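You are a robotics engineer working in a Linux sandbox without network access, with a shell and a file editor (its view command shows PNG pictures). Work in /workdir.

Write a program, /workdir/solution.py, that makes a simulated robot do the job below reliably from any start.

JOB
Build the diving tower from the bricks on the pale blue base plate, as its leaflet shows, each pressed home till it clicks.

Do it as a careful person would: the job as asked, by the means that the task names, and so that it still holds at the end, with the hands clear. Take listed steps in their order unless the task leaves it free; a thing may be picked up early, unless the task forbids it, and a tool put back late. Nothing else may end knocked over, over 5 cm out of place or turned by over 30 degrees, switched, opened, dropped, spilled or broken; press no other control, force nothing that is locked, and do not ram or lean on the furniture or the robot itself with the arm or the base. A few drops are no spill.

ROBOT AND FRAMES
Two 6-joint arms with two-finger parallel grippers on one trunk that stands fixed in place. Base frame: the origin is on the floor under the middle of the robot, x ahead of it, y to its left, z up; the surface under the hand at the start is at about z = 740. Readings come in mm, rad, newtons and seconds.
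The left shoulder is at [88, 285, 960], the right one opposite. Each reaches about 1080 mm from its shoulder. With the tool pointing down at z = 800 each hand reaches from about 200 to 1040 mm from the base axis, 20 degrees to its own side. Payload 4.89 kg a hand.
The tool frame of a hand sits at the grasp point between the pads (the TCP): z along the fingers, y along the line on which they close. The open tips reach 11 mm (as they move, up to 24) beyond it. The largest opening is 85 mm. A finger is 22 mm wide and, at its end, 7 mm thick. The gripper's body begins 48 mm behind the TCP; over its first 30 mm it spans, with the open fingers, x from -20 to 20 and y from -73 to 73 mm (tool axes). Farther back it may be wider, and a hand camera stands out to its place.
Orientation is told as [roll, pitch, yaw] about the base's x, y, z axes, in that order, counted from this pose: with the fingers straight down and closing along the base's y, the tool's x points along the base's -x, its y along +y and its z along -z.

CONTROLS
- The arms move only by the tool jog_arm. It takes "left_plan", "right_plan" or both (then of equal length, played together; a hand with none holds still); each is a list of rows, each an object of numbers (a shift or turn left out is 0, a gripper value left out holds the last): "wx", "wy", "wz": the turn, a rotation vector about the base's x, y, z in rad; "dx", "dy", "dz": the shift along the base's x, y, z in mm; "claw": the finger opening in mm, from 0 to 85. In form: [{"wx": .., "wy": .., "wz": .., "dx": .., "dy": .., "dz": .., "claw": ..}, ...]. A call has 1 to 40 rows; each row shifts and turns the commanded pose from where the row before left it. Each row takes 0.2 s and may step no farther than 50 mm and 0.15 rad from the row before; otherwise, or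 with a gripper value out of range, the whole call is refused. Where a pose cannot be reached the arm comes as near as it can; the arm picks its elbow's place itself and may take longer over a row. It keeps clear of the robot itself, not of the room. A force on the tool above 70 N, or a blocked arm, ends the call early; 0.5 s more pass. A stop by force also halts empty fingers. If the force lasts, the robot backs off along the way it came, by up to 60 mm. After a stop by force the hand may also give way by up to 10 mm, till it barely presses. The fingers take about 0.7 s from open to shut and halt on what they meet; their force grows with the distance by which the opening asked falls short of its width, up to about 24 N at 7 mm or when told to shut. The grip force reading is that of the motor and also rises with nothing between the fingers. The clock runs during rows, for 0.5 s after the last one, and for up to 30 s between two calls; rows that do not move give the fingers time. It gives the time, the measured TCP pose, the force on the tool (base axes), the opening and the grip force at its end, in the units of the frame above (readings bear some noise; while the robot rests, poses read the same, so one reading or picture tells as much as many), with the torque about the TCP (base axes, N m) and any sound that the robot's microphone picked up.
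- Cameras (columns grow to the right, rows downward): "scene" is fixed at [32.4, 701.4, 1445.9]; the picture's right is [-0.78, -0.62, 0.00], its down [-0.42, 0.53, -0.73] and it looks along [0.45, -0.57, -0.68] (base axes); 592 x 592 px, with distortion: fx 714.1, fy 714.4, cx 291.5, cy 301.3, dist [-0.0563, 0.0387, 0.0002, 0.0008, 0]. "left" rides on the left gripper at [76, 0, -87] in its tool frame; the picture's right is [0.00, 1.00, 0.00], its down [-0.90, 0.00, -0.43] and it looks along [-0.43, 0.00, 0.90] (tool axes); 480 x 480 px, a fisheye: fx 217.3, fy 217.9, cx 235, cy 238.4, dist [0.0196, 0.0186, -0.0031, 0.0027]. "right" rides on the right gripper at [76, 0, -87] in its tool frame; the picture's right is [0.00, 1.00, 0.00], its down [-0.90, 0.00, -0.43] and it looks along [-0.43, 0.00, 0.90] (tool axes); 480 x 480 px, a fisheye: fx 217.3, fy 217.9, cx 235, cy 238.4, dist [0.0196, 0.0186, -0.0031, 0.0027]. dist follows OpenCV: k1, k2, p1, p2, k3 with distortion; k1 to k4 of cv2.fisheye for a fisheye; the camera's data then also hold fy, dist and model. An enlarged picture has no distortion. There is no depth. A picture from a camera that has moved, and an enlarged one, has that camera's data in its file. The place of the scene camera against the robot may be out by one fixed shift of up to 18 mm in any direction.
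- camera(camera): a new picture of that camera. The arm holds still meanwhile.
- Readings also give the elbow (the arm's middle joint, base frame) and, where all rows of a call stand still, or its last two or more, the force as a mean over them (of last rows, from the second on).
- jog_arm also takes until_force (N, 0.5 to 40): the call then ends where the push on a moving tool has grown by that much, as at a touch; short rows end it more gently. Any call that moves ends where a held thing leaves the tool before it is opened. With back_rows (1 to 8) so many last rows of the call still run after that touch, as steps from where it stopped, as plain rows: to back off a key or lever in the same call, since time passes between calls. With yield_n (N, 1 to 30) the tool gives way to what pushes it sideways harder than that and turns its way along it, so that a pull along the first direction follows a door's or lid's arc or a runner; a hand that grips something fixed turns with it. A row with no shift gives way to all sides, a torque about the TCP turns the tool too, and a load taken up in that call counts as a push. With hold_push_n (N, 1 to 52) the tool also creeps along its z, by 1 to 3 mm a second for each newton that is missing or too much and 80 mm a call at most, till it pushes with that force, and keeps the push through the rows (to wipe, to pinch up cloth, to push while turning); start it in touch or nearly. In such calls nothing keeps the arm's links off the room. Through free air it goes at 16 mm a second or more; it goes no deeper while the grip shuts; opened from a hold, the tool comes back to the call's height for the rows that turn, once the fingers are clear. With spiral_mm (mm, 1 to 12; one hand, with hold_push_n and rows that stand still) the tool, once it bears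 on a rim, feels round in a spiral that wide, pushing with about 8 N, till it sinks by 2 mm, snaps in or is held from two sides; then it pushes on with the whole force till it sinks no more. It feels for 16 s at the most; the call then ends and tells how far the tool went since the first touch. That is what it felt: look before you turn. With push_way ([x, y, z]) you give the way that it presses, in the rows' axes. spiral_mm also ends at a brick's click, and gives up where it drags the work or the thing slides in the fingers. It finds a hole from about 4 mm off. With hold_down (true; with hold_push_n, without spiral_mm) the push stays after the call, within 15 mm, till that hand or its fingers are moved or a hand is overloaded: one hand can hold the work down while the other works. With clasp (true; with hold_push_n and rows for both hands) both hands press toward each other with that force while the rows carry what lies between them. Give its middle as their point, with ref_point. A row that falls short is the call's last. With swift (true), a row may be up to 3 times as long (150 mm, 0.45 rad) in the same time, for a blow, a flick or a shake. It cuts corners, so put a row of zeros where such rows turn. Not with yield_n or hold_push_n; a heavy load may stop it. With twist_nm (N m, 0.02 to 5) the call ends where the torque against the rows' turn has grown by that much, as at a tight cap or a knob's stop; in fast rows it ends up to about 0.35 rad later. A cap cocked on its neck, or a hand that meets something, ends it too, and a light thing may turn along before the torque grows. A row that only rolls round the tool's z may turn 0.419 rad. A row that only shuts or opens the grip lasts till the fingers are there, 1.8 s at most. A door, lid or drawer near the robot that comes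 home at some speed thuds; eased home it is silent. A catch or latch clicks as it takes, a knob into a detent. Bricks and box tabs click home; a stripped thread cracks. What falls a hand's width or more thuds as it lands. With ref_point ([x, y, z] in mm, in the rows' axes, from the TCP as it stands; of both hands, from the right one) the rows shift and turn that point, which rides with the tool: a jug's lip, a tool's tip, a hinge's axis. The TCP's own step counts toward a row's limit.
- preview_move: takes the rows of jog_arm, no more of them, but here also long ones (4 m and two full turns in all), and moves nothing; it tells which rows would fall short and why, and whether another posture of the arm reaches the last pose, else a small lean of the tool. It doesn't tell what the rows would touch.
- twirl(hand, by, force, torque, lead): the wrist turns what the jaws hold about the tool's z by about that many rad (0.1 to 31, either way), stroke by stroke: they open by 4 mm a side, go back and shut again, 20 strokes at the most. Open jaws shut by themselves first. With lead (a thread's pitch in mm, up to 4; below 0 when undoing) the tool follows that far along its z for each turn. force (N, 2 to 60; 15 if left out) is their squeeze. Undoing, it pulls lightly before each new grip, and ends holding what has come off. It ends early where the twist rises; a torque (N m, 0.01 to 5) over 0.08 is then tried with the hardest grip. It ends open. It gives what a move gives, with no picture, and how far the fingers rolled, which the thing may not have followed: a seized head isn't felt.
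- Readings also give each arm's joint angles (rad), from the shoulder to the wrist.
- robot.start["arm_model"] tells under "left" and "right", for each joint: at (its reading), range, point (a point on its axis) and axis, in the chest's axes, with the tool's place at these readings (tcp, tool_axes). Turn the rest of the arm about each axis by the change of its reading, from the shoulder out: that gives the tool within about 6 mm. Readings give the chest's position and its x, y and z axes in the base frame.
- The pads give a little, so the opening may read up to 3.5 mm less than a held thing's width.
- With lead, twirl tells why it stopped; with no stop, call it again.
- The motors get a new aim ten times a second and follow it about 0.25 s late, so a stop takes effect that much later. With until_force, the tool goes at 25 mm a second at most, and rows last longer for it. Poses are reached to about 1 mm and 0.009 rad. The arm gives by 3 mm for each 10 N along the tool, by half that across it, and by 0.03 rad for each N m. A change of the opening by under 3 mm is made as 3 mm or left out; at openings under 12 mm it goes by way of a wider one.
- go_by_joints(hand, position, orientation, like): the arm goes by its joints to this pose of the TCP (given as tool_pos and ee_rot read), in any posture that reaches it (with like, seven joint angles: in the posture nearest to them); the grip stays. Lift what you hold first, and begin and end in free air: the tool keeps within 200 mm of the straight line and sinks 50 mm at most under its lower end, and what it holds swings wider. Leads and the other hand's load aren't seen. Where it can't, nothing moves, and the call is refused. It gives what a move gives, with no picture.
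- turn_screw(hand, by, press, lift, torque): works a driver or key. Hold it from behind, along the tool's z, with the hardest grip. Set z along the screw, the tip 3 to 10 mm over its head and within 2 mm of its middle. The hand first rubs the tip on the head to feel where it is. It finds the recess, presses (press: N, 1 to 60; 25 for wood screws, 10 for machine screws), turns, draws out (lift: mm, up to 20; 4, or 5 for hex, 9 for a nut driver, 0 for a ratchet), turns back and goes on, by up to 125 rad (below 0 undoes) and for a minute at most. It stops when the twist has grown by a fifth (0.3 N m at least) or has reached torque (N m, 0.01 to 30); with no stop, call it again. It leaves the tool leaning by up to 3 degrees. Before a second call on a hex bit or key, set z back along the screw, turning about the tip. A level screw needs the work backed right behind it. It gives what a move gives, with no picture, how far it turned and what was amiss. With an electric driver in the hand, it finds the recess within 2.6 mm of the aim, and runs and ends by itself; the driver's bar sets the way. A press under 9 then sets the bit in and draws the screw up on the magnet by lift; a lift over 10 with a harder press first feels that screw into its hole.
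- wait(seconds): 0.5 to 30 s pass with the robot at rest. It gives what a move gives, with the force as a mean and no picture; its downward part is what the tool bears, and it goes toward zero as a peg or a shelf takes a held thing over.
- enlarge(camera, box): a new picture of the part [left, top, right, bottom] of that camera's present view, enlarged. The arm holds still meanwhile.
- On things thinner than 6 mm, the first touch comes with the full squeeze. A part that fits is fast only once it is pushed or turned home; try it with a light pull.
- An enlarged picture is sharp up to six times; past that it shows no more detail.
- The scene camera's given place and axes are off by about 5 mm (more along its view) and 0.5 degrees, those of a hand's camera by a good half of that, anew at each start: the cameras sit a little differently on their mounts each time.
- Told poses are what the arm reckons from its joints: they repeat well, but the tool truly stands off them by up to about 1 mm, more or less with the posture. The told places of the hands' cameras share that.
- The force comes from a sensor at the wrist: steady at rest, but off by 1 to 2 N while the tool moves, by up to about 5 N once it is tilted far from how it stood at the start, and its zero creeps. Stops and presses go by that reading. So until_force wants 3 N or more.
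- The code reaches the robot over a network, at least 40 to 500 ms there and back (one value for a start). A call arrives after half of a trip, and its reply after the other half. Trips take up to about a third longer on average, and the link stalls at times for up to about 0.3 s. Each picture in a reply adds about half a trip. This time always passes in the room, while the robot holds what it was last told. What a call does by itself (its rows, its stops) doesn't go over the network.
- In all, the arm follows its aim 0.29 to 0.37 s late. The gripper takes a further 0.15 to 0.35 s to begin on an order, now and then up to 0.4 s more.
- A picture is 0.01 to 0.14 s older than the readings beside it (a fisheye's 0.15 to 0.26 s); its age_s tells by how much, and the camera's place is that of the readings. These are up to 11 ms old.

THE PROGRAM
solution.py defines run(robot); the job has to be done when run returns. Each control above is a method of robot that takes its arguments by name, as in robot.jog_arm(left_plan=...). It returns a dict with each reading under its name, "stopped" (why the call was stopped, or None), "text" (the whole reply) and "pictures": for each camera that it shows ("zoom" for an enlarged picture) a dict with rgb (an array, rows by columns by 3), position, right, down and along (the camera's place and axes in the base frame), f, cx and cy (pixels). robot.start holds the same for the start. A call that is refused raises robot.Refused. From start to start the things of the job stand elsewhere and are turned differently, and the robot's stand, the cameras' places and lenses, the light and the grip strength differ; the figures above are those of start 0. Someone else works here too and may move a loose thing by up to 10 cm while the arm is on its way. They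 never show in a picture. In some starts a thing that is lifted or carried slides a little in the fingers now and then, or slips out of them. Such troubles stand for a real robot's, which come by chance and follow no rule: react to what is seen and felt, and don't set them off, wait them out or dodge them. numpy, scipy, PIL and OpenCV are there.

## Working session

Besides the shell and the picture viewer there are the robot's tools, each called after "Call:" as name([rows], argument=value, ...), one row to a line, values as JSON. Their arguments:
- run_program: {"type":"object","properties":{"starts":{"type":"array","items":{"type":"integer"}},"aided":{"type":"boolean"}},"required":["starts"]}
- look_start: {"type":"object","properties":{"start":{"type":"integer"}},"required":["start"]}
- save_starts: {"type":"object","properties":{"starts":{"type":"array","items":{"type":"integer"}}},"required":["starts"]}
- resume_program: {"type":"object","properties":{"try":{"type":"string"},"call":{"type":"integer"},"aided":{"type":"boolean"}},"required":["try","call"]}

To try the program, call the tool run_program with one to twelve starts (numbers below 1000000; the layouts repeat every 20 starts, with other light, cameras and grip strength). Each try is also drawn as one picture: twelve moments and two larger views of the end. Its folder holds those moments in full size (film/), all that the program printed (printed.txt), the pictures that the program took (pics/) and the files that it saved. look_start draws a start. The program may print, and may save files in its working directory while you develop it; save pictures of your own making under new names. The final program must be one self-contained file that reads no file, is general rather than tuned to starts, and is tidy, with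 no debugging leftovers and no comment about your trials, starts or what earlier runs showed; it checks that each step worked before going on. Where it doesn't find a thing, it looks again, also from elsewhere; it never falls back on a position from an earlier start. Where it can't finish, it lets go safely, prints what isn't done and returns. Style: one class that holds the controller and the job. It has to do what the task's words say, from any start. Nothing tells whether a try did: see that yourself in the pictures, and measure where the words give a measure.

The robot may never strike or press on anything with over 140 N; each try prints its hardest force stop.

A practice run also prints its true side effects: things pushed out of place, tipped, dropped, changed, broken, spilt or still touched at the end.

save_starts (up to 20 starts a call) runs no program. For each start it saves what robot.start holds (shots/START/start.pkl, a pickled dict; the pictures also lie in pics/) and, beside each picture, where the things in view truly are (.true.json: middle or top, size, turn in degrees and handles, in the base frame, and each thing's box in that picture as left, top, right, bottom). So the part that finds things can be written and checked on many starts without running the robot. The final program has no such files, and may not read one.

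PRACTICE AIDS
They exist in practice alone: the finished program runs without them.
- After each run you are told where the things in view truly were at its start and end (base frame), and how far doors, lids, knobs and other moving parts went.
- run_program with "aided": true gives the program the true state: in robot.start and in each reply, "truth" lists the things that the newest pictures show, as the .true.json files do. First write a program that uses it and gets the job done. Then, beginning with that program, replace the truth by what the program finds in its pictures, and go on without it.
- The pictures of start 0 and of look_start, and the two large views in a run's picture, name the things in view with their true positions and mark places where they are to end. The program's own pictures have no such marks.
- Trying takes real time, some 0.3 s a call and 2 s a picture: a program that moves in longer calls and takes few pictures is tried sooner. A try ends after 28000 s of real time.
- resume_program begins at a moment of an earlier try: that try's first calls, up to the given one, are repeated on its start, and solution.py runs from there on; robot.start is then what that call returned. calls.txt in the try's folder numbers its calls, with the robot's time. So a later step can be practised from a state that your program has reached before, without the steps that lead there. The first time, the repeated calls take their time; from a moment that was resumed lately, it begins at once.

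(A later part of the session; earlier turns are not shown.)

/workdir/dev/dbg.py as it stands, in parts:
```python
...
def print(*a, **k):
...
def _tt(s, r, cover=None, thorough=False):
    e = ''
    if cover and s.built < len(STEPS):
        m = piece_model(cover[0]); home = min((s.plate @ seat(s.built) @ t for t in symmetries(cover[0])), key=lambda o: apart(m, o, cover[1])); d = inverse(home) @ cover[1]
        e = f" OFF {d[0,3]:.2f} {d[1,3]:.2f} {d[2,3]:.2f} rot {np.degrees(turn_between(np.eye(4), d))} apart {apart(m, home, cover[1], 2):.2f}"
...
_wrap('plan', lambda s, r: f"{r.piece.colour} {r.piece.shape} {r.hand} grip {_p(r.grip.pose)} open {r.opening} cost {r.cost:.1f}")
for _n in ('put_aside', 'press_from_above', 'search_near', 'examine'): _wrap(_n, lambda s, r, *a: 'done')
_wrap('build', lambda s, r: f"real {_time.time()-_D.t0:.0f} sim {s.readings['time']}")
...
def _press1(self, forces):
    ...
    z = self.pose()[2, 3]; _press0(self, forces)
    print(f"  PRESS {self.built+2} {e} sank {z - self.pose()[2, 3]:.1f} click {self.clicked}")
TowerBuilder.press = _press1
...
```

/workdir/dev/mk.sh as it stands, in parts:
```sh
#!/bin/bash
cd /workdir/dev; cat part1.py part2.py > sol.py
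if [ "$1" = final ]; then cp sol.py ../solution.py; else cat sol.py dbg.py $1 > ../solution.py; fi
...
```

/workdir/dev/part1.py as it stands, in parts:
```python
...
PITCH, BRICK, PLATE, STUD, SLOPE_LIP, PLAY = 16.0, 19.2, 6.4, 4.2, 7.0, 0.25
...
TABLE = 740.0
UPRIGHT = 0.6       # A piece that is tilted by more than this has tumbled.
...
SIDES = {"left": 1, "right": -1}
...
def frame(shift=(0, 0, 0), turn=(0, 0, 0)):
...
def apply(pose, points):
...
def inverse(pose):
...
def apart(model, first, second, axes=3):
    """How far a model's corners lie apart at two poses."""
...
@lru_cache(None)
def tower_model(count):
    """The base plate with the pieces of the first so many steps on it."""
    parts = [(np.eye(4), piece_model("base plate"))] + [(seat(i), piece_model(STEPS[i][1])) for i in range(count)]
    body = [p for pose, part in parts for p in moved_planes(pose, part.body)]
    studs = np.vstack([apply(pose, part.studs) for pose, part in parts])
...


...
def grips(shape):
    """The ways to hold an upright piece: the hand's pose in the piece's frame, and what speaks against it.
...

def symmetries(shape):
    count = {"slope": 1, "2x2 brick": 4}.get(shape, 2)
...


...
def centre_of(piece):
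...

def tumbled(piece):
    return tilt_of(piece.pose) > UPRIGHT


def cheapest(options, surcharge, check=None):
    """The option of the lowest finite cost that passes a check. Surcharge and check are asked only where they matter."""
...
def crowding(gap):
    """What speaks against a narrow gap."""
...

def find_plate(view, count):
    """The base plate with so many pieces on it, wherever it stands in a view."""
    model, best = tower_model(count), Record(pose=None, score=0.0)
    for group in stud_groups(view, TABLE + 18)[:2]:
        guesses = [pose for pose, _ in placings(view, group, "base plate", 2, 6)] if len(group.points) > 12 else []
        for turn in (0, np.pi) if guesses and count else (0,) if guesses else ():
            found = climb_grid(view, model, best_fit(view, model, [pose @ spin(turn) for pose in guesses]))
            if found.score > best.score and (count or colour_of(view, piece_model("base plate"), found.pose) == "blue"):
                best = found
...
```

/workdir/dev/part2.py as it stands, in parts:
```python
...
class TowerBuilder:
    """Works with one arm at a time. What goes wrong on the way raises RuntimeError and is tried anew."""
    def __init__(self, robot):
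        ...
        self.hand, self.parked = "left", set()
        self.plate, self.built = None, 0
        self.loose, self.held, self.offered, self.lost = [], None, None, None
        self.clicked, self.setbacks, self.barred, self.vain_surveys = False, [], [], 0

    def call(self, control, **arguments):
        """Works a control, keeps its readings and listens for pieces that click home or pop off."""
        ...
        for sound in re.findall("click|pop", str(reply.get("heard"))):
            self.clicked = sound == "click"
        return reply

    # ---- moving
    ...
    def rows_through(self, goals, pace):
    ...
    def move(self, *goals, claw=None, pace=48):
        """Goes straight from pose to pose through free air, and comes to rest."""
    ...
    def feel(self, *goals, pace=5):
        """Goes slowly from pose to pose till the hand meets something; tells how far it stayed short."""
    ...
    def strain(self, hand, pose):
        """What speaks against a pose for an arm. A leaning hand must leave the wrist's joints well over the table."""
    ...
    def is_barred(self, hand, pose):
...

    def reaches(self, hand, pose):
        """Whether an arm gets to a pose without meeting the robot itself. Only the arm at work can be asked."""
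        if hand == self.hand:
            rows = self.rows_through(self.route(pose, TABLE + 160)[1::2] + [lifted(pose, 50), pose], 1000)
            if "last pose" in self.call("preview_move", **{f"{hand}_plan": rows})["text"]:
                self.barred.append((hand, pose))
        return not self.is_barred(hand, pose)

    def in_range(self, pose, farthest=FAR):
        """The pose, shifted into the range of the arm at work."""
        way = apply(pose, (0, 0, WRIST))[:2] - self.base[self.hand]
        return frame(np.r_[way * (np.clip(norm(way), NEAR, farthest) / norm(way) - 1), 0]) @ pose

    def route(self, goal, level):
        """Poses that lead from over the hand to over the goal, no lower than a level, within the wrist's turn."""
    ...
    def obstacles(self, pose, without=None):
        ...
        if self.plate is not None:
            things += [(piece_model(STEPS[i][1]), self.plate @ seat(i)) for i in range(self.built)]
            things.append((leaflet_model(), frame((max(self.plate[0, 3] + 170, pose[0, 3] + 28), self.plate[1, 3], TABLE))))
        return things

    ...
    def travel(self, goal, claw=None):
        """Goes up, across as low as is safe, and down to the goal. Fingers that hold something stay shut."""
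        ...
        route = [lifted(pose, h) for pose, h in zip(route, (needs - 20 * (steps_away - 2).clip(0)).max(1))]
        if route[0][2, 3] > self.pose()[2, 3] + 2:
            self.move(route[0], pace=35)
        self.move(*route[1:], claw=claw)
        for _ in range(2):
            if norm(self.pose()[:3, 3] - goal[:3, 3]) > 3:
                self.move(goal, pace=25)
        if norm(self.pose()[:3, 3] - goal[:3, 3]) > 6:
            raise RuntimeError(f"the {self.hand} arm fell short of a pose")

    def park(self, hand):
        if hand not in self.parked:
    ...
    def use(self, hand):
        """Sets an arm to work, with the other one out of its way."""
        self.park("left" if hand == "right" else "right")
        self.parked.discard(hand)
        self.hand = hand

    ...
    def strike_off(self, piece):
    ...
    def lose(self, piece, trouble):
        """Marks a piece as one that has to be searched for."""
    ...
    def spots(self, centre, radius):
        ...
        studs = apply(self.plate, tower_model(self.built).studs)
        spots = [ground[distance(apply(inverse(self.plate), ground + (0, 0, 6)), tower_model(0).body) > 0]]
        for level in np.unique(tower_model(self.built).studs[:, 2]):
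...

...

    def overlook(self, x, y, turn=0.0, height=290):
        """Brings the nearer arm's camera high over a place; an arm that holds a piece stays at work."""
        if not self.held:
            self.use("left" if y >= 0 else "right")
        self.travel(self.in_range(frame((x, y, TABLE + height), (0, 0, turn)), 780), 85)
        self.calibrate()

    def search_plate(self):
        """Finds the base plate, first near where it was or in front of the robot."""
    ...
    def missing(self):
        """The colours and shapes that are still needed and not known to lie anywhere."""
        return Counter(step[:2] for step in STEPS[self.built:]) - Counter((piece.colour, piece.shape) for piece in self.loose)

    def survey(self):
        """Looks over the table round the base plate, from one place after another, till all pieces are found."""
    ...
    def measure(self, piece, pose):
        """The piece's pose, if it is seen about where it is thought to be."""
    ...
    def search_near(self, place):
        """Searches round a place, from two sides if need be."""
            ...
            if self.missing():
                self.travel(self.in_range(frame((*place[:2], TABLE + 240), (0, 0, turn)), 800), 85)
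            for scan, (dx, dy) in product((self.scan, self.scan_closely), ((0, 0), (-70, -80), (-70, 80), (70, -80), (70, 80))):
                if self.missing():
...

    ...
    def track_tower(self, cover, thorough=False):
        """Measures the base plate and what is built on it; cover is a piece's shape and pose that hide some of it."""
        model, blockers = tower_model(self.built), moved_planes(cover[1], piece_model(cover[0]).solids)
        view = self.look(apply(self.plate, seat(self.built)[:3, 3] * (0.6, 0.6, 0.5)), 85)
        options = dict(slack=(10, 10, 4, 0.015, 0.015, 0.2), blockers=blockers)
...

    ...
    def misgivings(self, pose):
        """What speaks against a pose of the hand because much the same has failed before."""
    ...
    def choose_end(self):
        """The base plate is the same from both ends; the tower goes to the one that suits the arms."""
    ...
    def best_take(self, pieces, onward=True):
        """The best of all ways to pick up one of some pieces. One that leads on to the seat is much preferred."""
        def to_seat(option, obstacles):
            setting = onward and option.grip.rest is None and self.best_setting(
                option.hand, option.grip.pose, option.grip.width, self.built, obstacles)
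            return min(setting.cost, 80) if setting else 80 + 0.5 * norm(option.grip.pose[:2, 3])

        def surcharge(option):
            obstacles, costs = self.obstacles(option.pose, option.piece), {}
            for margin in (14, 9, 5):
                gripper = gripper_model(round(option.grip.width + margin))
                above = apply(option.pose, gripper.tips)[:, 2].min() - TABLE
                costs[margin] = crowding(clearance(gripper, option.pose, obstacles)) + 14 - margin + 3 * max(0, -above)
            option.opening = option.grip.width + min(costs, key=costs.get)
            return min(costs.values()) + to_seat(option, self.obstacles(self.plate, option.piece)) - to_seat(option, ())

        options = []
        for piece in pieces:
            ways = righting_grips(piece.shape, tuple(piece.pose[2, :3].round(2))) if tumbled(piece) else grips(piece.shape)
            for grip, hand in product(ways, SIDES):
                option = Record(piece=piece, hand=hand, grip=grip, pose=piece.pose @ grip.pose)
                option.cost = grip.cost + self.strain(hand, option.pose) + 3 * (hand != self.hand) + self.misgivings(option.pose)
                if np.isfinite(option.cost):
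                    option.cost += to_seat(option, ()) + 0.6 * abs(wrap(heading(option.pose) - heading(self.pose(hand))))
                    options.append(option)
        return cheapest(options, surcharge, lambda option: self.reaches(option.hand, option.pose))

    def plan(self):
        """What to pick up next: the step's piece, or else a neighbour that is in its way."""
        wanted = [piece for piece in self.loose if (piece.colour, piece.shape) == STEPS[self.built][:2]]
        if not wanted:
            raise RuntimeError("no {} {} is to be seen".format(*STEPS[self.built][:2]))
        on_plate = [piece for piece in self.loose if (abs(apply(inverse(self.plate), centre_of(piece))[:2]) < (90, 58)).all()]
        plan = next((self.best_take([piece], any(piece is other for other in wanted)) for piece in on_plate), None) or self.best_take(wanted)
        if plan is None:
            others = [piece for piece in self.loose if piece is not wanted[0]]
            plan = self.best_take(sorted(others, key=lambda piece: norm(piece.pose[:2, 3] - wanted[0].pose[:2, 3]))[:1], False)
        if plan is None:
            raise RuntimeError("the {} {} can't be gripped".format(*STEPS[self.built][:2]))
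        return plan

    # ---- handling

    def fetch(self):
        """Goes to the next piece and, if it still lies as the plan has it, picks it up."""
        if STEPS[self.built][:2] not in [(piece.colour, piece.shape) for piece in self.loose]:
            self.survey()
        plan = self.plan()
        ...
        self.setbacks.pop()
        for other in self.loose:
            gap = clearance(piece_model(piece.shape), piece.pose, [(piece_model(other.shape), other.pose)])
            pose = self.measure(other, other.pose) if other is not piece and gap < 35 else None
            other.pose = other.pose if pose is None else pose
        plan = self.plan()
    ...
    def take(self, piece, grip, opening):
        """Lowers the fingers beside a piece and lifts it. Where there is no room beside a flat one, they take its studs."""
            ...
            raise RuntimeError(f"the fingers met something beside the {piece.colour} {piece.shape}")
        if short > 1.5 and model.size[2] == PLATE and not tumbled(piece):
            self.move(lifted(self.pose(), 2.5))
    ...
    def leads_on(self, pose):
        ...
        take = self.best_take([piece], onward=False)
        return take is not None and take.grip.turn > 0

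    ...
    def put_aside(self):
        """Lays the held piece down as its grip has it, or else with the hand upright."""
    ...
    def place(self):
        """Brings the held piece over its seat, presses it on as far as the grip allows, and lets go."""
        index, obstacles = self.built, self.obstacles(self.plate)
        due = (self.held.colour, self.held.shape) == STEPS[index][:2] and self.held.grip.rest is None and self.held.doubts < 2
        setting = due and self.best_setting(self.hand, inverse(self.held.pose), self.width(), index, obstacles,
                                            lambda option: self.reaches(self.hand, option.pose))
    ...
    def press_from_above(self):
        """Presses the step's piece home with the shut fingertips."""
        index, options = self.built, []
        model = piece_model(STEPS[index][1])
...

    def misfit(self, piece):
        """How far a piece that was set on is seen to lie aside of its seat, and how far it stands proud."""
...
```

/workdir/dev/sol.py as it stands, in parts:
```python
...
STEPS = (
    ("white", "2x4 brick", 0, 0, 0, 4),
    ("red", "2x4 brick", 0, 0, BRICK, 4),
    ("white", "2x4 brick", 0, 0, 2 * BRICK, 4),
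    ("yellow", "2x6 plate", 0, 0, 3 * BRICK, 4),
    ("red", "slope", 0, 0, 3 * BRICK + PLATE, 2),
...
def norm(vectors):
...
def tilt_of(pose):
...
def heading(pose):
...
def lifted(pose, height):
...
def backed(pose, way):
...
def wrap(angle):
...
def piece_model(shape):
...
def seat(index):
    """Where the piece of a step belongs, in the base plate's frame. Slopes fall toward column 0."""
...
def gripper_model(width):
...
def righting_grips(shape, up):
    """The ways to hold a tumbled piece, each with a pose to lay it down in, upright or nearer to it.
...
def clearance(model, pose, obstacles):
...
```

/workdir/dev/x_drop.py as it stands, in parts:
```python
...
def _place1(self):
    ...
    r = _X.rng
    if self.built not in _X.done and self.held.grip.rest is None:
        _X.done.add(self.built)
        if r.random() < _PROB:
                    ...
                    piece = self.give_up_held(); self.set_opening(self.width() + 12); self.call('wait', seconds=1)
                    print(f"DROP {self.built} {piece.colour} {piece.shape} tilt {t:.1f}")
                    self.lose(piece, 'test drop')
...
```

```bash
cd /workdir/runs/016_start54; grep -n "DROP\|Trying\|is home\|put_aside\|flush" log.txt | cut -c1-100; python3 - <<'EOF'
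import sys; sys.path.insert(0,'/workdir/dev')
import vw
V=vw.load('016_start54'); last=None
for n,m in V.items():
    for t in m['truth'] or []:
        if 'red two-by-two' in t['name']:
            c=(tuple(round(x/4) for x in t['centre']))
            if c!=last: print(n,m['built'],t['centre'],t['yaw'],t['tilt']); last=c
EOF
```

```text
39:DROP 0 white 2x4 brick tilt 0.4
40:Trying anew: the white 2x4 brick test drop.
176:The white 2x4 brick is home.
210:The red 2x4 brick is home.
228: put_aside #73 (1.2s): done
265:The white 2x4 brick is home.
283:DROP 3 yellow 2x6 plate tilt 0.8
284:Trying anew: the yellow 2x6 plate test drop.
325:The yellow 2x6 plate is home.
358:The red slope is home.
377:DROP 5 red 2x4 brick tilt 0.5
378:Trying anew: the red 2x4 brick test drop.
420:The red 2x4 brick is home.
436:Trying anew: the yellow 2x6 plate slipped out of the fingers.
456:Trying anew: the fingers didn't close on the yellow 2x6 plate.
462:Trying anew: the yellow 2x6 plate isn't where it was last seen.
488: put_aside #172 (1.2s): done
510:DROP 6 yellow 2x6 plate tilt 1.0
511:Trying anew: the yellow 2x6 plate test drop.
578:The yellow 2x6 plate is home.
628:The orange 2x3 plate is home.
662:The green 2x2 brick is home.
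679:DROP 9 green slope tilt 0.5
680:Trying anew: the green slope test drop.
707: put_aside #227 (2.1s): done
737:Trying anew: the base plate wasn't where it was last seen.
746:Trying anew: the base plate wasn't where it was last seen.
766:Trying anew: the base plate isn't to be seen.
786:Trying anew: the base plate isn't to be seen.
795:Trying anew: the base plate wasn't where it was last seen.
796:Trying anew: the green slope slipped out of the fingers.
826:Trying anew: the base plate wasn't where it was last seen.
838:Trying anew: the green slope slipped out of the fingers.
865: put_aside #374 (1.8s): done
896: put_aside #392 (1.4s): done
926:Trying anew: the base plate wasn't where it was last seen.
946:Trying anew: the base plate isn't to be seen.
966:Trying anew: the base plate isn't to be seen.
975:Trying anew: the base plate wasn't where it was last seen.
984:Trying anew: the base plate wasn't where it was last seen.
1004:Trying anew: the base plate isn't to be seen.
1020:Trying anew: the green slope slipped out of the fingers.
1049: put_aside #563 (1.3s): done
1084:Trying anew: the green slope slipped out of the fingers.
1130:The green slope is home.
1 0 [565.0, 180.0, 752.0] 173.0 0
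114 4 [565.0, 180.0, 787.0] 173.0 0
115 4 [429.0, -13.0, 854.0] 91.0 0
116 4 [429.0, -14.0, 854.0] 91.0 0
117 4 [430.0, -15.0, 837.0] 91.0 1
119 4 [430.0, -15.0, 828.0] 91.0 1
135 5 [429.0, -15.0, 828.0] 91.0 1
228 9 [354.0, -78.0, 798.0] 162.0 142
```

```bash
cd /workdir/runs/016_start37; sed -n '203,212p;280,300p' log.txt | cut -c1-130;  python3 - <<'EOF'
import sys; sys.path.insert(0,'/workdir/dev')
import vw
V=vw.load('016_start37'); seen=set()
for n,m in V.items():
    for t in m['truth'] or []:
        if 'yellow' in t['name'] and n>75:
            c=(tuple(round(x/6) for x in t['centre']))
            if c not in seen: print(n,m['built'],t['centre'],t['yaw'],t['tilt']); seen.add(c)
EOF
cd ../016_start54; echo; sed -n '420,436p' log.txt | grep -v TRUTH | cut -c1-130 | tail -5; echo; sed -n '684,708p' log.txt | grep -v TRUTH | cut -c1-130; grep -n "pop\|thud" log.txt | cut -c1-150
```

```text
 track_held #82 (0.0s): [ 16.7   0.1 -26.2] h0.1 t0.7
   jog 277 l n2  [531.3 308.4 815. ] h52.0 t0.5 F[ 0.8 -0.3  0. ] w31.7  
   jog 279 l n5  [549.  268.1 850.2] h52.0 t20.8 F[-0.6 -1.4 -0.1] w31.7  
   jog 280 l n1  [549.  268.1 850.2] h52.0 t20.8 F[-0.7 -1.5 -0.2] w43.6  
DROP 3 yellow 2x6 plate tilt 0.4
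Trying anew: the yellow 2x6 plate test drop.
  TRUTH [('red four brick', [595.0, 122.0, 758.0], -3.0, 0)] lost at [566.1 277.2 829.4]
   jog 284 l n9  [565.5 277.1 979.1] h0.2 t0.3 F[-0.6 -0.1 -0.1] w84.8  HEARD thud, thud
 hunt #88 (6.5s) yellow 2x6 plate spots 10000 0.21 [658.4 321.6 746.9] up [-0.  -0.4  0.9] z [-0.4  0.   0.9]
 hunt #89 (6.5s) yellow 2x6 plate spots 9733 0.00 
   jog 573 r n18  [514.1 -16.  831.1] h93.6 t0.9 F[ 0.1 -0.4  1. ] w45.2  
 measure #171 (0.0s): yellow 2x6 plate 0.82 [515.6  -0.8 741.1] h-86.4 t0.3 moved 2.02
 plan #171 (0.6s): yellow 2x6 plate right grip [16.   0.  25.1] h180.0 t0.0 open 45.5 cost 11.2
   jog 575 r n2  [517.2 -16.9 815. ] h93.5 t0.6 F[0.2 0.2 0.8] w45.2  
   jog 576 r n2  [516.7 -17.3 798.6] h94.1 t0.2 F[ 0.3  0.6 -0.2] w45.2  
 measure #172 (0.0s): yellow 2x6 plate 0.82 [515.6  -0.7 740.7] h-86.3 t0.3 moved 0.67
   jog 579 r n8 uf [516.  -16.2 770.5] h93.5 t0.2 F[-0.2 -0.1  0.5] w45.2  
   jog 580 r n3 uf [517.8 -16.6 767.6] h93.5 t0.3 F[-1.1 -0.3  3.2] w45.5  
   jog 582 r n1  [518.3 -16.5 770.3] h93.6 t0.2 F[-0.6  0.2  8.6] w25.1  
   jog 583 r n4  [516.8 -17.1 801.3] h93.6 t0.5 F[-0.4  0.1 -0.7] w25.1  
   jog 585 r n2  [517.1 -16.9 814.6] h93.6 t0.5 F[-0.9 -0.6 -0.7] w25.1  
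   jog 589 r n15  [ 657.3 -117.9  815.5] h0.1 t0.5 F[-0.3  0.  -0.7] w25.1  
   jog 590 r n2  [ 655.8 -116.7  811.8] h-0.4 t0.1 F[0.  0.3 0. ] w25.1  
   jog 592 r n8 uf [ 656.3 -117.5  780.5] h0.1 t0.4 F[-0.7  0.4  0.5] w25.1  
   jog 594 r n8 uf [ 656.5 -117.7  776.4] h0.1 t0.0 F[-1.1  0.2  1.2] w25.1 TOUCH 
   jog 596 r n1  [ 656.5 -117.7  776.4] h-0.4 t0.1 F[-0.3  0.1  0.8] w30.4  
   jog 597 r n5  [ 656.3 -117.8  816.4] h-0.4 t0.1 F[-0.1  0.2 -0.8] w30.4  
 put_aside #172 (0.8s): done
  TRUTH [('yellow six bui', [673.0, -118.0, 751.0], -180.0, 0), ('green two slop', [564.0, -114.0, 758.0], -83.0, 0)] lost at [ 67
   jog 599 r n6  [ 672.5 -115.5  980.3] h0.0 t0.1 F[-0.8 -0.4 -0.8] w85.1  
 note #174 (0.0s): yellow 2x6 plate [ 672.8 -118.6  747.3] h0.4 t0.6 0.82
76 2 [541.0, 321.0, 745.0] -128.0 0
76 2 [515.0, 0.0, 745.0] -87.0 0
82 3 [541.0, 322.0, 780.0] -128.0 0
83 3 [476.0, 595.0, 5.0] -147.0 180
173 3 [673.0, -118.0, 751.0] -180.0 0
271 3 [673.0, -117.0, 786.0] 180.0 0
272 3 [650.0, 43.0, 840.0] 165.0 0
274 3 [648.0, 42.0, 824.0] 165.0 0
282 3 [648.0, 42.0, 815.0] 165.0 0

   jog 585 l n4 uf [482.2  69.9 770.1] h86.5 t52.3 F[-1.4 -0.7 -2. ] w46.0  
   jog 587 l n1  [482.2  69.9 770.2] h86.5 t52.3 F[-1.4 -1.  -1.8] w31.6  
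   jog 589 l n4  [482.   70.  805.4] h86.5 t52.3 F[-1.4 -1.  -2.5] w31.6  
   jog 592 l n2  [482.8  69.8 831.2] h86.5 t52.2 F[-0.9 -0.9 -2.2] w31.6  
Trying anew: the yellow 2x6 plate slipped out of the fingers.

 hunt #226 (1.7s) green 2x2 brick spots 400 0.85 [ 383.  -235.1  753. ] up [-0.   0.6 -0.8] z [ 0.3  0.6 -0.8]
 hunt #226 (2.8s) green slope spots 400 0.87 [ 383.  -235.   752.9] up [-0.6 -0.  -0.8] z [ 0.3  0.6 -0.8]
 note #226 (0.0s): green slope [ 380.2 -240.6  760.3] h62.5 t139.5 0.87
 search_near #226 (20.0s): done
 survey #226 (0.0s): missing {} loose 1
 plan #226 (0.1s): green slope left grip [-25.7   0.    7.5] h180.0 t94.8 open 45.5 cost 187.2
   jog 1018 l n10  [ 372.7 -252.4  828.2] h60.0 t0.1 F[-1.  -1.2 -0.7] w85.2  
 hunt #227 (2.6s) green slope spots 256 0.90 [ 382.3 -235.   753.8] up [-0.6 -0.  -0.8] z [ 0.3  0.6 -0.8]
 examine #227 (2.6s): done
 plan #227 (0.1s): green slope left grip [-33.6   0.    0.7] h180.0 t88.1 open 45.5 cost 186.0
   jog 1029 l n30  [ 401.7 -193.8  873.7] h-116.0 t52.1 F[-0.8 -2.3 -2.6] w45.2  
   jog 1031 l n4  [ 402.3 -194.8  801.3] h-116.2 t51.9 F[-0.4 -1.5 -2.2] w45.2  HEARD pop, pop, pop
   jog 1034 l n8 uf [ 393.3 -213.9  785.5] h-116.2 t52.0 F[-0.6 -1.3 -2.2] w45.2  
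   jog 1035 l n4 uf [ 391.4 -216.5  782.6] h-116.2 t52.0 F[-0.7 -1.6 -1.8] w45.2  
   jog 1037 l n1  [ 391.4 -216.5  782.7] h-116.3 t52.0 F[-0.7 -2.  -2.4] w31.6  
   jog 1039 l n4  [ 391.7 -216.5  817.8] h-116.3 t52.0 F[-1.  -1.3 -2.5] w31.6  
   jog 1043 l n3  [ 391.5 -216.5  877.7] h-116.3 t52.0 F[-0.9 -1.8 -2.4] w31.6  
   jog 1050 l n29  [486.4  74.5 854.8] h89.5 t58.2 F[-2.  -1.7 -2.3] w31.6  
   jog 1051 l n3  [487.7  74.7 806.6] h90.2 t57.5 F[-1.9 -1.5 -2.5] w31.6  
   jog 1054 l n8 uf [489.   74.1 776.3] h90.2 t57.5 F[-2.  -1.4 -2.7] w31.6  
   jog 1056 l n8 uf [489.2  75.1 771.2] h90.0 t58.2 F[-2.  -1.2 -2.7] w31.6 TOUCH 
   jog 1057 l n1  [489.2  75.1 771.4] h89.5 t58.2 F[-2.  -1.3 -2.5] w36.8  
   jog 1059 l n5  [488.8  85.  805.4] h89.5 t58.2 F[-2.2 -1.2 -3.2] w36.8  
 put_aside #227 (2.1s): done
695:   jog 1031 l n4  [ 402.3 -194.8  801.3] h-116.2 t51.9 F[-0.4 -1.5 -2.2] w45.2  HEARD pop, pop, pop
798:   jog 1406 l n10  [ 472.6 -128.3  980.2] h-0.1 t0.2 F[-1.4 -0.8 -1.5] w84.8  HEARD thud
840:   jog 1535 l n3  [598.8 119.9 979.9] h-0.1 t0.2 F[-1.5 -1.  -1. ] w85.2  HEARD thud
1022:   jog 2202 l n3  [299.5 -13.7 980.1] h0.1 t0.2 F[-1.3 -1.8 -0.1] w85.2  HEARD thud
1086:   jog 2420 l n3  [ 536.2 -198.6  980.3] h0.0 t0.3 F[-1.2 -2.2  0.1] w84.8  HEARD thud
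```

```bash
cd /workdir/runs/016_start54; grep -n "pop" calls.txt | cut -c1-400 | head -3; head -c 600 calls.txt; cd ../016_start56;  sed -n '/DROP 6/,$p' log.txt | grep -v "   jog\|TRUTH" | cut -c1-130 | head -14; grep TRUTH log.txt | tail -1 | tr '(' '\n' | grep yellow; cd ../016_start38; sed -n '/DROP 5/,$p' log.txt | grep -v "   jog\|TRUTH" | cut -c1-100 | awk '/reaches/{n[$5]++; if(n[$5]>3)next}{print}' | head -16
```

```text
1 2.9 s jog_arm
2 4.7 s jog_arm
3 5.0 s enlarge
4 5.8 s enlarge
5 6.7 s enlarge
6 9.0 s jog_arm
7 9.4 s enlarge
8 10.3 s enlarge
9 11.8 s enlarge
10 13.4 s enlarge
11 15.1 s enlarge
12 16.2 s enlarge
13 17.1 s enlarge
14 17.8 s enlarge
15 19.0 s enlarge
16 20.0 s enlarge
17 21.7 s enlarge
18 25.5 s jog_arm
19 26.0 s enlarge
20 26.9 s enlarge
21 27.5 s enlarge
22 28.6 s enlarge
23 33.1 s jog_arm
24 36.5 s jog_arm
25 36.8 s enlarge
26 37.6 s enlarge
27 38.6 s enlarge
28 39.8 s enlarge
29 41.2 s enlarge
30 43.0 s enlarge
31 44.5 s enlarge
32 45.6 s enlarge
33 55.0 s preview_move
34 59.2 s jog_armDROP 6 yellow 2x6 plate tilt 0.8
Trying anew: the yellow 2x6 plate test drop.
 note #143 (0.0s): yellow 2x6 plate [452.8 -71.1 767.8] h126.6 t34.7 0.77
 search_near #143 (0.9s): done
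 survey #143 (0.0s): missing {} loose 4
 plan #143 (0.0s): orange 2x3 plate left grip [ 0.   0.  25.1] h0.0 t0.0 open 45.5 cost 83.0
 measure #144 (0.0s): orange 2x3 plate 0.90 [ 455.  -158.4  747.3] h-20.0 t0.3 moved 1.55
 measure #145 (1.4s): yellow 2x6 plate 0.63 [452.7 -70.1 769.2] h127.0 t34.9 moved 2.03
 plan #145 (0.0s): orange 2x3 plate left grip [ 0.   0.  25.1] h0.0 t0.0 open 45.5 cost 82.4
 measure #146 (0.0s): orange 2x3 plate 0.90 [ 455.2 -158.9  746.8] h-20.1 t0.0 moved 0.89
 measure #147 (0.0s): orange 2x3 plate 0.78 [ 456.2 -158.9  781.3] h-20.1 t0.3 moved 1.02
 track_held #147 (0.0s): [  1.1   0.1 -26. ] h0.1 t0.2
 note #147 (0.0s): orange 2x3 plate [488.2  93.  746.5] h-89.8 t0.2 0.60
 put_aside #147 (1.0s): done
'yellow six bui', [368.0, -60.0, 815.0], -89.0, 0), 
'yellow six bui', [457.0, -71.0, 773.0], -58.0, 35), 
DROP 5 red 2x4 brick tilt 0.6
Trying anew: the red 2x4 brick test drop.
 note #132 (0.0s): red 2x4 brick [186.3 264.6 741.6] h70.8 t0.6 0.78
 search_near #132 (1.1s): done
 survey #132 (0.0s): missing {} loose 5
 reaches #132 (0.0s): NO right [186.6 264.7 767.5] h-19.2 t0.6
 reaches #132 (0.0s): NO right [186.6 264.7 767.5] h160.8 t0.6
 reaches #132 (0.0s): NO right [183.2 265.9 769.3] h-19.2 t10.9
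 plan #132 (1.2s): red 2x4 brick left grip [ 0.  -0.3 22.4] h-90.0 t37.2 open 77.5 cost 117.0
 reaches #132 (0.0s): NO left [186.8 264.6 764. ] h-19.3 t37.8
 reaches #132 (0.0s): NO left [193.8 262.2 764.5] h-19.3 t30.3
 reaches #132 (0.0s): NO left [185.4 261.3 768.3] h-109.4 t36.9
 plan #132 (0.1s): red 2x4 brick right grip [ 0.   5.5 22.3] h-90.0 t44.7 open 77.5 cost 120.5
 plan #132 (0.2s): red 2x4 brick left grip [-5.8  0.  26.1] h180.0 t44.7 open 45.5 cost 125.0
 plan #132 (0.1s): red 2x4 brick right grip [ 5.8  0.  26.1] h0.0 t44.7 open 45.5 cost 128.6
 plan #132 (0.1s): red 2x4 brick left grip [-27.    0.   26.2] h0.0 t44.7 open 45.5 cost 135.2
```

```bash
cd /workdir/dev; cat > t16.py <<'EOF'
import sys,time; sys.path.insert(0,'/workdir/dev')
import sol as S, vw, numpy as np, re
np.set_printoptions(precision=1, suppress=True, linewidth=200)
V=vw.load('016_start54'); m=V[227]; v=vw.view(S,m)
st=np.arange(-20,20,2.5); r=S.hunt(v,'green','slope',np.array([(382+a,-235+b,743) for a in st for b in st]))
G=S.righting_grips('slope',tuple(r.pose[2,:3].round(2)))
g=min(G,key=lambda g:np.linalg.norm((r.pose@g.pose)[:3,3]-(391.4,-216.5,782.6))+30*abs(S.wrap(S.heading(r.pose@g.pose)+2.03))); P=r.pose@g.pose
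print(P[:3,3],np.degrees([S.heading(P),S.tilt_of(P)]),P[:3,0],P[:3,2])
obs=[(S.piece_model(S.STEPS[i][1]),m['plate']@S.seat(i)) for i in range(9)]
for b,h in ((0,0),(16,0),(32,0),(32,10),(32,20),(32,40),(32,72)):
    print(b,h,S.clearance(S.gripper_model(45),S.lifted(S.backed(P,b),h),obs))
V=vw.load('016_start56'); L=open('/workdir/runs/016_start56/log.txt').read()
n=int(re.search(r'note #(\d+) \S+ yellow',L[L.index('DROP 6'):])[1])
from PIL import Image
import glob
vw.save([vw.view(S,V[n]).rgb, np.array(Image.open(sorted(glob.glob('/workdir/runs/016_start56/film/*'))[-1]).convert('RGB'))],2,600)
EOF
python3 t16.py; ls ../runs/016_start56/film
```

```text
[ 390.4 -218.3  784.4] [-116.4   51.9] [-0.3 -0.6  0.8] [0.3 0.7 0.6]
0 0 3.3446755474676877
16 0 -2.9776372243331704
32 0 -2.512229624268258
32 10 -4.504100887635133
32 20 -3.8064798171542655
32 40 1.7223669058117537
32 72 21.353757849374567
00_0s.png
01_27s.png
02_92s.png
03_153s.png
04_191s.png
05_273s.png
06_337s.png
07_452s.png
08_558s.png
09_688s.png
10_941s.png
11_1023s.png
```

View /workdir/dev/m.png

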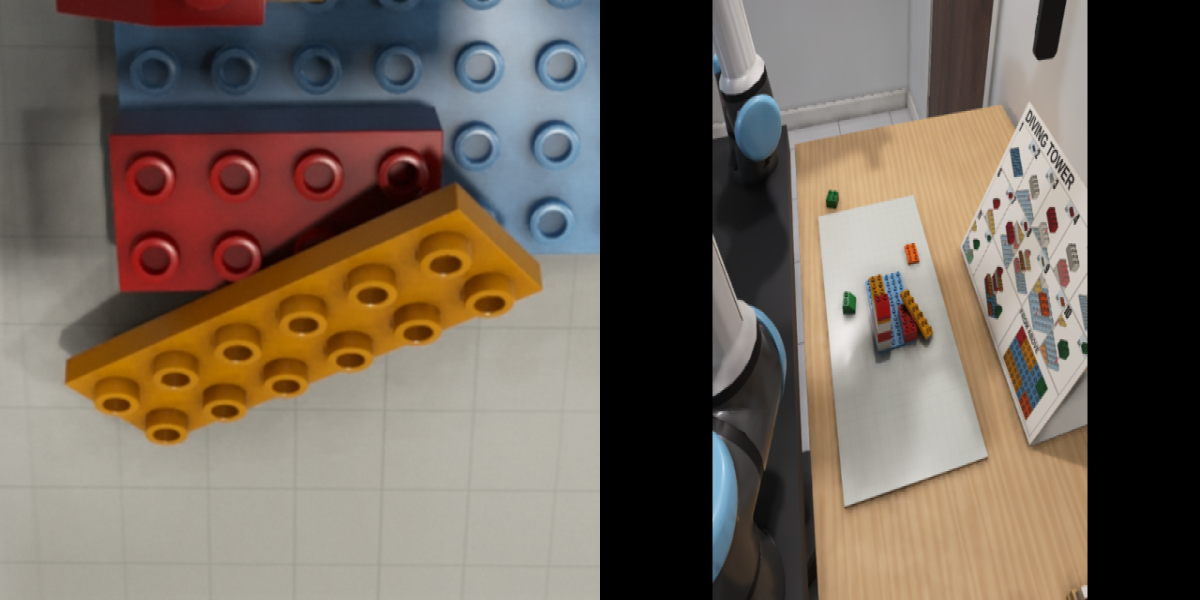

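```bash
cd /workdir/dev; cp part1.py part1_v3.py; cp part2.py part2_v3.py
python3 - <<'EOF'
import re
def rep(a,b,n=1):
    global p
    assert p.count(a)==n,(a,p.count(a))
    p=p.replace(a,b)
def between(a,b,new):
    global p
    p=p[:p.index(a)]+new+(p[p.index(b):] if b else '')
p=open('part1.py').read()
rep('''def tower_model(count):
    """The base plate with the pieces of the first so many steps on it."""
    parts = [(np.eye(4), piece_model("base plate"))] + [(seat(i), piece_model(STEPS[i][1])) for i in range(count)]
''','''def tower_model(built):
    """The base plate with the pieces of some steps on it."""
    parts = [(np.eye(4), piece_model("base plate"))] + [(seat(i), piece_model(STEPS[i][1])) for i in built]
''')
rep('''def find_plate(view, count):
    """The base plate with so many pieces on it, wherever it stands in a view."""
    model, best = tower_model(count), Record(pose=None, score=0.0)
''','''def find_plate(view, built):
    """The base plate with the pieces of some steps on it, wherever it stands in a view."""
    model, best = tower_model(built), Record(pose=None, score=0.0)
''')
rep("if guesses and count else","if guesses and built else")
rep("(count or colour_of","(built or colour_of")
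rep('''def tumbled(piece):
    return tilt_of(piece.pose) > UPRIGHT
''','''def holds(piece):
    """The ways to hold a piece as it lies."""
    tilt = tilt_of(piece.pose)
    righting = righting_grips(piece.shape, tuple(piece.pose[2, :3].round(2))) if tilt > UPRIGHT else []
    return righting + (grips(piece.shape) if tilt < 1.0 else [])


def way_round(pose):
    """Poses that the hand passes on its way down to a grip and up from it."""
    return [backed(pose, 16)] + [lifted(backed(pose, way), height) for way in (0, 32, 65) for height in (0, 15, 30, 50, 75)]
''')
open('part1.py','w').write(p)

p=open('part2.py').read()
rep('''        self.plate, self.built = None, 0
        self.loose, self.held, self.offered, self.lost = [], None, None, None
        self.clicked, self.setbacks, self.barred, self.vain_surveys = False, [], [], 0
''','''        self.plate = None           # The base plate's pose.
        self.built = frozenset()    # The steps that are done.
        self.loose = []             # The pieces that lie about.
        self.held = None            # The piece in the hand; its pose is in the hand's frame.
        self.offered = None         # A piece that stands on its seat and is yet to be checked.
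        self.rejected = None        # The last piece that wouldn't go home where it stood.
        self.lost = None            # A piece that has to be searched for.
        self.clicked, self.to_inspect = False, False
        self.setbacks, self.barred, self.vain_surveys = [], [], 0

    @property
    def step(self):
        """The first of the leaflet's steps that isn't done, or None."""
        return next((index for index in range(len(STEPS)) if index not in self.built), None)

    def is_due(self, piece):
        return self.step is not None and (piece.colour, piece.shape) == STEPS[self.step][:2]
''')
rep('''            self.clicked = sound == "click"
''','''            self.clicked = sound == "click"
            self.to_inspect |= sound == "pop"
''')
between('    def reaches(self','    def in_range(','''    def reaches(self, hand, pose):
        """Whether an arm gets to a pose without meeting the robot itself. It is asked only while the other is parked."""
        if other_than(hand) in self.parked:
            at_work, self.hand = self.hand, hand
            rows = self.rows_through(self.route(pose, TABLE + 160)[1::2] + [lifted(pose, 50), pose], 1000)
            self.hand = at_work
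            if "last pose" in self.call("preview_move", **{f"{hand}_plan": rows})["text"]:
                self.barred.append((hand, pose))
        return not self.is_barred(hand, pose)

''')
rep("for i in range(self.built)]\n            things.append","for i in self.built]\n            things.append")
rep('''        if route[0][2, 3] > self.pose()[2, 3] + 2:
''','''        self.parked.discard(self.hand)
        if route[0][2, 3] > self.pose()[2, 3] + 2:
''')
rep('''        for _ in range(2):
            if norm(self.pose()[:3, 3] - goal[:3, 3]) > 3:
                self.move(goal, pace=25)
        if norm(self.pose()[:3, 3] - goal[:3, 3]) > 6:
            raise RuntimeError(f"the {self.hand} arm fell short of a pose")
''','''        for _ in range(2):
            if norm(self.pose()[:3, 3] - goal[:3, 3]) > 3 and self.feel(goal, pace=20) > 6:
                self.move(lifted(self.pose(), 15), pace=15)
        if norm(self.pose()[:3, 3] - goal[:3, 3]) > 6:
            self.setbacks.append(goal)
            raise RuntimeError(f"the {self.hand} arm fell short of a pose")
''')
rep('''        self.park("left" if hand == "right" else "right")
        self.parked.discard(hand)
''','''        self.park(other_than(hand))
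''')
rep("tower_model(0).body","piece_model(\"base plate\").body")
rep('''        return Counter(step[:2] for step in STEPS[self.built:]) - Counter((piece.colour, piece.shape) for piece in self.loose)
''','''        needed = Counter(step[:2] for index, step in enumerate(STEPS) if index not in self.built)
        return needed - Counter((piece.colour, piece.shape) for piece in self.loose)
''')
rep("seat(self.built)","seat(self.step)",p.count("seat(self.built)"))
between('        def surcharge(option):','    # ---- handling','''        def surcharge(option):
            obstacles, costs = self.obstacles(option.pose, option.piece), {}
            for margin in (14, 9, 5):
                gripper = gripper_model(round(option.grip.width + margin))
                leeway = (0.12 * gripper.skin[:, 2]).clip(0, 10)
                sunk = TABLE - (apply(option.pose, gripper.skin)[:, 2] - leeway).min()
                cost = crowding(clearance(gripper, option.pose, obstacles)) + 14 - margin + 3 * max(0, sunk)
                costs[option.grip.width + margin] = cost if sunk < 7 else np.inf
            option.opening = min(costs, key=costs.get)
            if np.isinf(costs[option.opening]):
                return np.inf
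            gripper = gripper_model(round(option.opening))
            narrows = 0.5 * crowding(min(clearance(gripper, pose, obstacles) for pose in way_round(option.pose)))
            at_seat = to_seat(option, self.obstacles(self.plate, option.piece)) - to_seat(option, ())
            return costs[option.opening] + narrows + at_seat

        options = []
        for piece in pieces:
            for grip, hand in product(holds(piece), SIDES):
                option = Record(piece=piece, hand=hand, grip=grip, pose=piece.pose @ grip.pose)
                option.cost = grip.cost + self.strain(hand, option.pose) + 3 * (hand != self.hand) + self.misgivings(option.pose)
                if np.isfinite(option.cost):
                    option.cost += to_seat(option, ()) + 0.6 * abs(wrap(heading(option.pose) - heading(self.pose(hand))))
                    options.append(option)
        return cheapest(options, surcharge, lambda option: self.reaches(option.hand, option.pose))

    def neighbours(self, piece, within):
        """The loose pieces that lie within some distance of a piece, the nearest first."""
        gaps = [(clearance(piece_model(piece.shape), piece.pose, [(piece_model(other.shape), other.pose)]), other)
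                for other in self.loose if other is not piece]
        return [other for gap, other in sorted(gaps, key=lambda pair: pair[0]) if gap < within]

    def plan(self):
        """What to pick up next: a stray piece on the base plate, the step's piece, or a neighbour that is in its way."""
        due = list(filter(self.is_due, self.loose))
        if not due:
            raise RuntimeError("no {} {} is to be seen".format(*STEPS[self.step][:2]))
        strays = [piece for piece in self.loose if (abs(apply(inverse(self.plate), centre_of(piece))[:2]) < (90, 58)).all()]
        for pieces in [[piece] for piece in strays] + [due] + [[piece] for piece in self.neighbours(due[0], 45)]:
            plan = self.best_take(pieces, self.is_due(pieces[0]))
            if plan:
                return plan
        raise RuntimeError(f"the {due[0].colour} {due[0].shape} can't be gripped")

''')
rep("option.grip.width, self.built, obstacles)","option.grip.width, self.step, obstacles)")
rep('''        if STEPS[self.built][:2] not in [(piece.colour, piece.shape) for piece in self.loose]:
''','''        if not any(map(self.is_due, self.loose)):
''')
rep('''        for other in self.loose:
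            gap = clearance(piece_model(piece.shape), piece.pose, [(piece_model(other.shape), other.pose)])
            pose = self.measure(other, other.pose) if other is not piece and gap < 35 else None
''','''        if self.is_due(piece) and piece is not self.rejected and self.off_seat(piece, self.step)[0] < 3:
            self.strike_off(piece)
            self.offered, self.clicked = piece, False
            return
        for other in self.neighbours(piece, 35):
            pose = self.measure(other, other.pose)
''')
rep("model.size[2] == PLATE and not tumbled(piece)","model.size[2] == PLATE and grip.rest is None")
rep("return take is not None and take.grip.turn > 0","return take is not None and (take.grip.rest is None or take.grip.turn > 0)")
rep('''        index, obstacles = self.built, self.obstacles(self.plate)
        due = (self.held.colour, self.held.shape) == STEPS[index][:2] and self.held.grip.rest is None and self.held.doubts < 2
''','''        index, obstacles = self.step, self.obstacles(self.plate)
        due = self.is_due(self.held) and self.held.grip.rest is None and self.held.doubts < 2
''')
rep("index, options = self.built, []","index, options = self.step, []")
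between('    def misfit(self',None,'''    def off_seat(self, piece, index):
        """How far a piece lies aside of a step's seat, and how far it stands proud."""
        model, homes = piece_model(piece.shape), [self.plate @ seat(index) @ turn for turn in symmetries(piece.shape)]
        home = min(homes, key=lambda pose: apart(model, pose, piece.pose))
        return apart(model, home, piece.pose, axes=2), (centre_of(piece) - apply(home, model.centre))[2]

    def misfit(self, piece):
        """Measures a piece that was set on against the tower."""
        pose = self.measure(piece, piece.pose)
        if pose is None:
            self.travel(self.in_range(lifted(self.pose(), 50)), 60)
            pose = self.measure(piece, piece.pose)
        if pose is None:
            self.lose(piece, "isn't on its seat")
        piece.pose = pose
        self.track_tower((piece.shape, pose))
        return self.off_seat(piece, self.step)

    def check_seat(self):
        """Sees whether the piece that was set on sits home; if not, presses it again or takes it for a loose one."""
        piece = self.offered
        aside, proud = self.misfit(piece)
        for _ in range(2):
            if aside < 2.5 and not (self.clicked and proud < 2):
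                self.press_from_above()
                aside, proud = self.misfit(piece)
                if proud > 2.5:
                    break
        self.offered = None
        if aside < 2.5 and proud < 2:
            print(f"The {piece.colour} {piece.shape}", "is home." if self.clicked else "sits flush, but no click was heard.")
            self.built |= {self.step}
            self.to_inspect |= self.step is None
        else:
            self.loose.append(piece)
            self.rejected = piece

    def still_seated(self, index):
        """Whether a step's piece is seen on its seat, from one side or another."""
        piece = Record(shape=STEPS[index][1], pose=self.plate @ seat(index))
        for turn in (0, -0.9, 0.9):
            self.overlook(*piece.pose[:2, 3], turn, 150, self.hand)
            pose = self.measure(piece, piece.pose)
            if pose is not None and apart(piece_model(piece.shape), pose, piece.pose) < 8:
                return True
        return False

    def inspect(self):
        """Looks whether the top piece of each stack is still in place. One that isn't is due again."""
        for index in sorted(self.built, reverse=True):
            covered = any(STEPS[other][2:4] == STEPS[index][2:4] for other in self.built if other > index)
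            if not covered and not self.still_seated(index):
                print("The {} {} has come off.".format(*STEPS[index][:2]))
                self.built -= {index}
        self.to_inspect = False

    def recover(self):
        """Finds a piece that has got away."""
        piece, self.lost = self.lost, None
        self.search_near(centre_of(piece))
        self.survey()

    # ---- the job

    def advance(self):
        if self.plate is None:
            self.search_plate()
            self.survey()
            self.choose_end()
        elif self.lost:
            self.recover()
        elif self.offered:
            self.check_seat()
        elif self.held:
            self.place()
        elif self.to_inspect:
            self.inspect()
        else:
            self.fetch()

    def build(self):
        rounds = Counter()
        while (self.step is not None or self.to_inspect) and rounds[self.step] < 60 and self.vain_surveys < 4:
            rounds[self.step] += 1
            try:
                self.advance()
            except (RuntimeError, self.robot.Refused) as trouble:
                print(f"Trying anew: {trouble}.")
        self.withdraw()
        left = ", ".join("{} {}".format(*step[:2]) for index, step in enumerate(STEPS) if index not in self.built)
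        print(f"Not done; still to be set on: {left}." if left else "The diving tower is built.")

    def withdraw(self):
        """Lays down what is still held and takes both hands away."""
        for hand in (self.hand, *SIDES):
            try:
                if self.held:
                    self.put_aside()
                self.park(hand)
            except (RuntimeError, self.robot.Refused) as trouble:
                print(f"On the way back: {trouble}.")


def run(robot):
    TowerBuilder(robot).build()
''')
rep('''    def overlook(self, x, y, turn=0.0, height=290):
        """Brings the nearer arm's camera high over a place; an arm that holds a piece stays at work."""
        if not self.held:
            self.use("left" if y >= 0 else "right")
''','''    def overlook(self, x, y, turn=0.0, height=290, hand=None):
        """Brings a camera high over a place: that of the nearer arm, unless one is named or holds a piece."""
        if not self.held:
            self.use(hand or ("left" if y >= 0 else "right"))
''')
rep('''                self.travel(self.in_range(frame((*place[:2], TABLE + 240), (0, 0, turn)), 800), 85)
''','''                self.overlook(*place[:2], turn, 240, self.hand)
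''')
rep("(0, 0, turn)), 780), 85)","(0, 0, turn)), 800), 85)")
open('part2.py','w').write(p)
p=open('part1.py').read()
rep('''def symmetries(shape):''','''def other_than(hand):
    return "left" if hand == "right" else "right"


def symmetries(shape):''')
open('part1.py','w').write(p)
for f in ('dbg.py','x_drop.py'):
    p=open(f).read()
    p=p.replace("s.built < len(STEPS)","s.step is not None").replace("seat(s.built)","seat(s.step)").replace("seat(self.built)","seat(self.step)").replace("{self.built+2}","{self.step}").replace("self.built not in","self.step not in").replace("add(self.built)","add(self.step)").replace("{self.built}","{self.step}")
    p=p.replace("'search_near', 'examine')","'search_near', 'examine', 'inspect')")
    open(f,'w').write(p)
EOF
grep -n "self.built\|tumbled" part2.py | cut -c1-140
```

```text
16:        self.built = frozenset()    # The steps that are done.
28:        return next((index for index in range(len(STEPS)) if index not in self.built), None)
145:            things += [(piece_model(STEPS[i][1]), self.plate @ seat(i)) for i in self.built]
217:        built_in = distance(apply(inverse(self.plate), [centre]), tower_model(self.built).solids)[0] < 1.5
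239:        built_on = apply(self.plate, tower_model(self.built).studs)
256:        studs = apply(self.plate, tower_model(self.built).studs)
258:        for level in np.unique(tower_model(self.built).studs[:, 2]):
259:            tops = studs[tower_model(self.built).studs[:, 2] == level]
316:                found = find_plate(self.look((x + dx + ahead, y + dy, TABLE + 15), 170), self.built)
318:                    found = find_plate(self.look(found.pose[:3, 3], 105), self.built)
326:        needed = Counter(step[:2] for index, step in enumerate(STEPS) if index not in self.built)
385:        model, blockers = tower_model(self.built), moved_planes(cover[1], piece_model(cover[0]).solids)
699:            self.built |= {self.step}
717:        for index in sorted(self.built, reverse=True):
718:            covered = any(STEPS[other][2:4] == STEPS[index][2:4] for other in self.built if other > index)
721:                self.built -= {index}
757:        left = ", ".join("{} {}".format(*step[:2]) for index, step in enumerate(STEPS) if index not in self.built)
```

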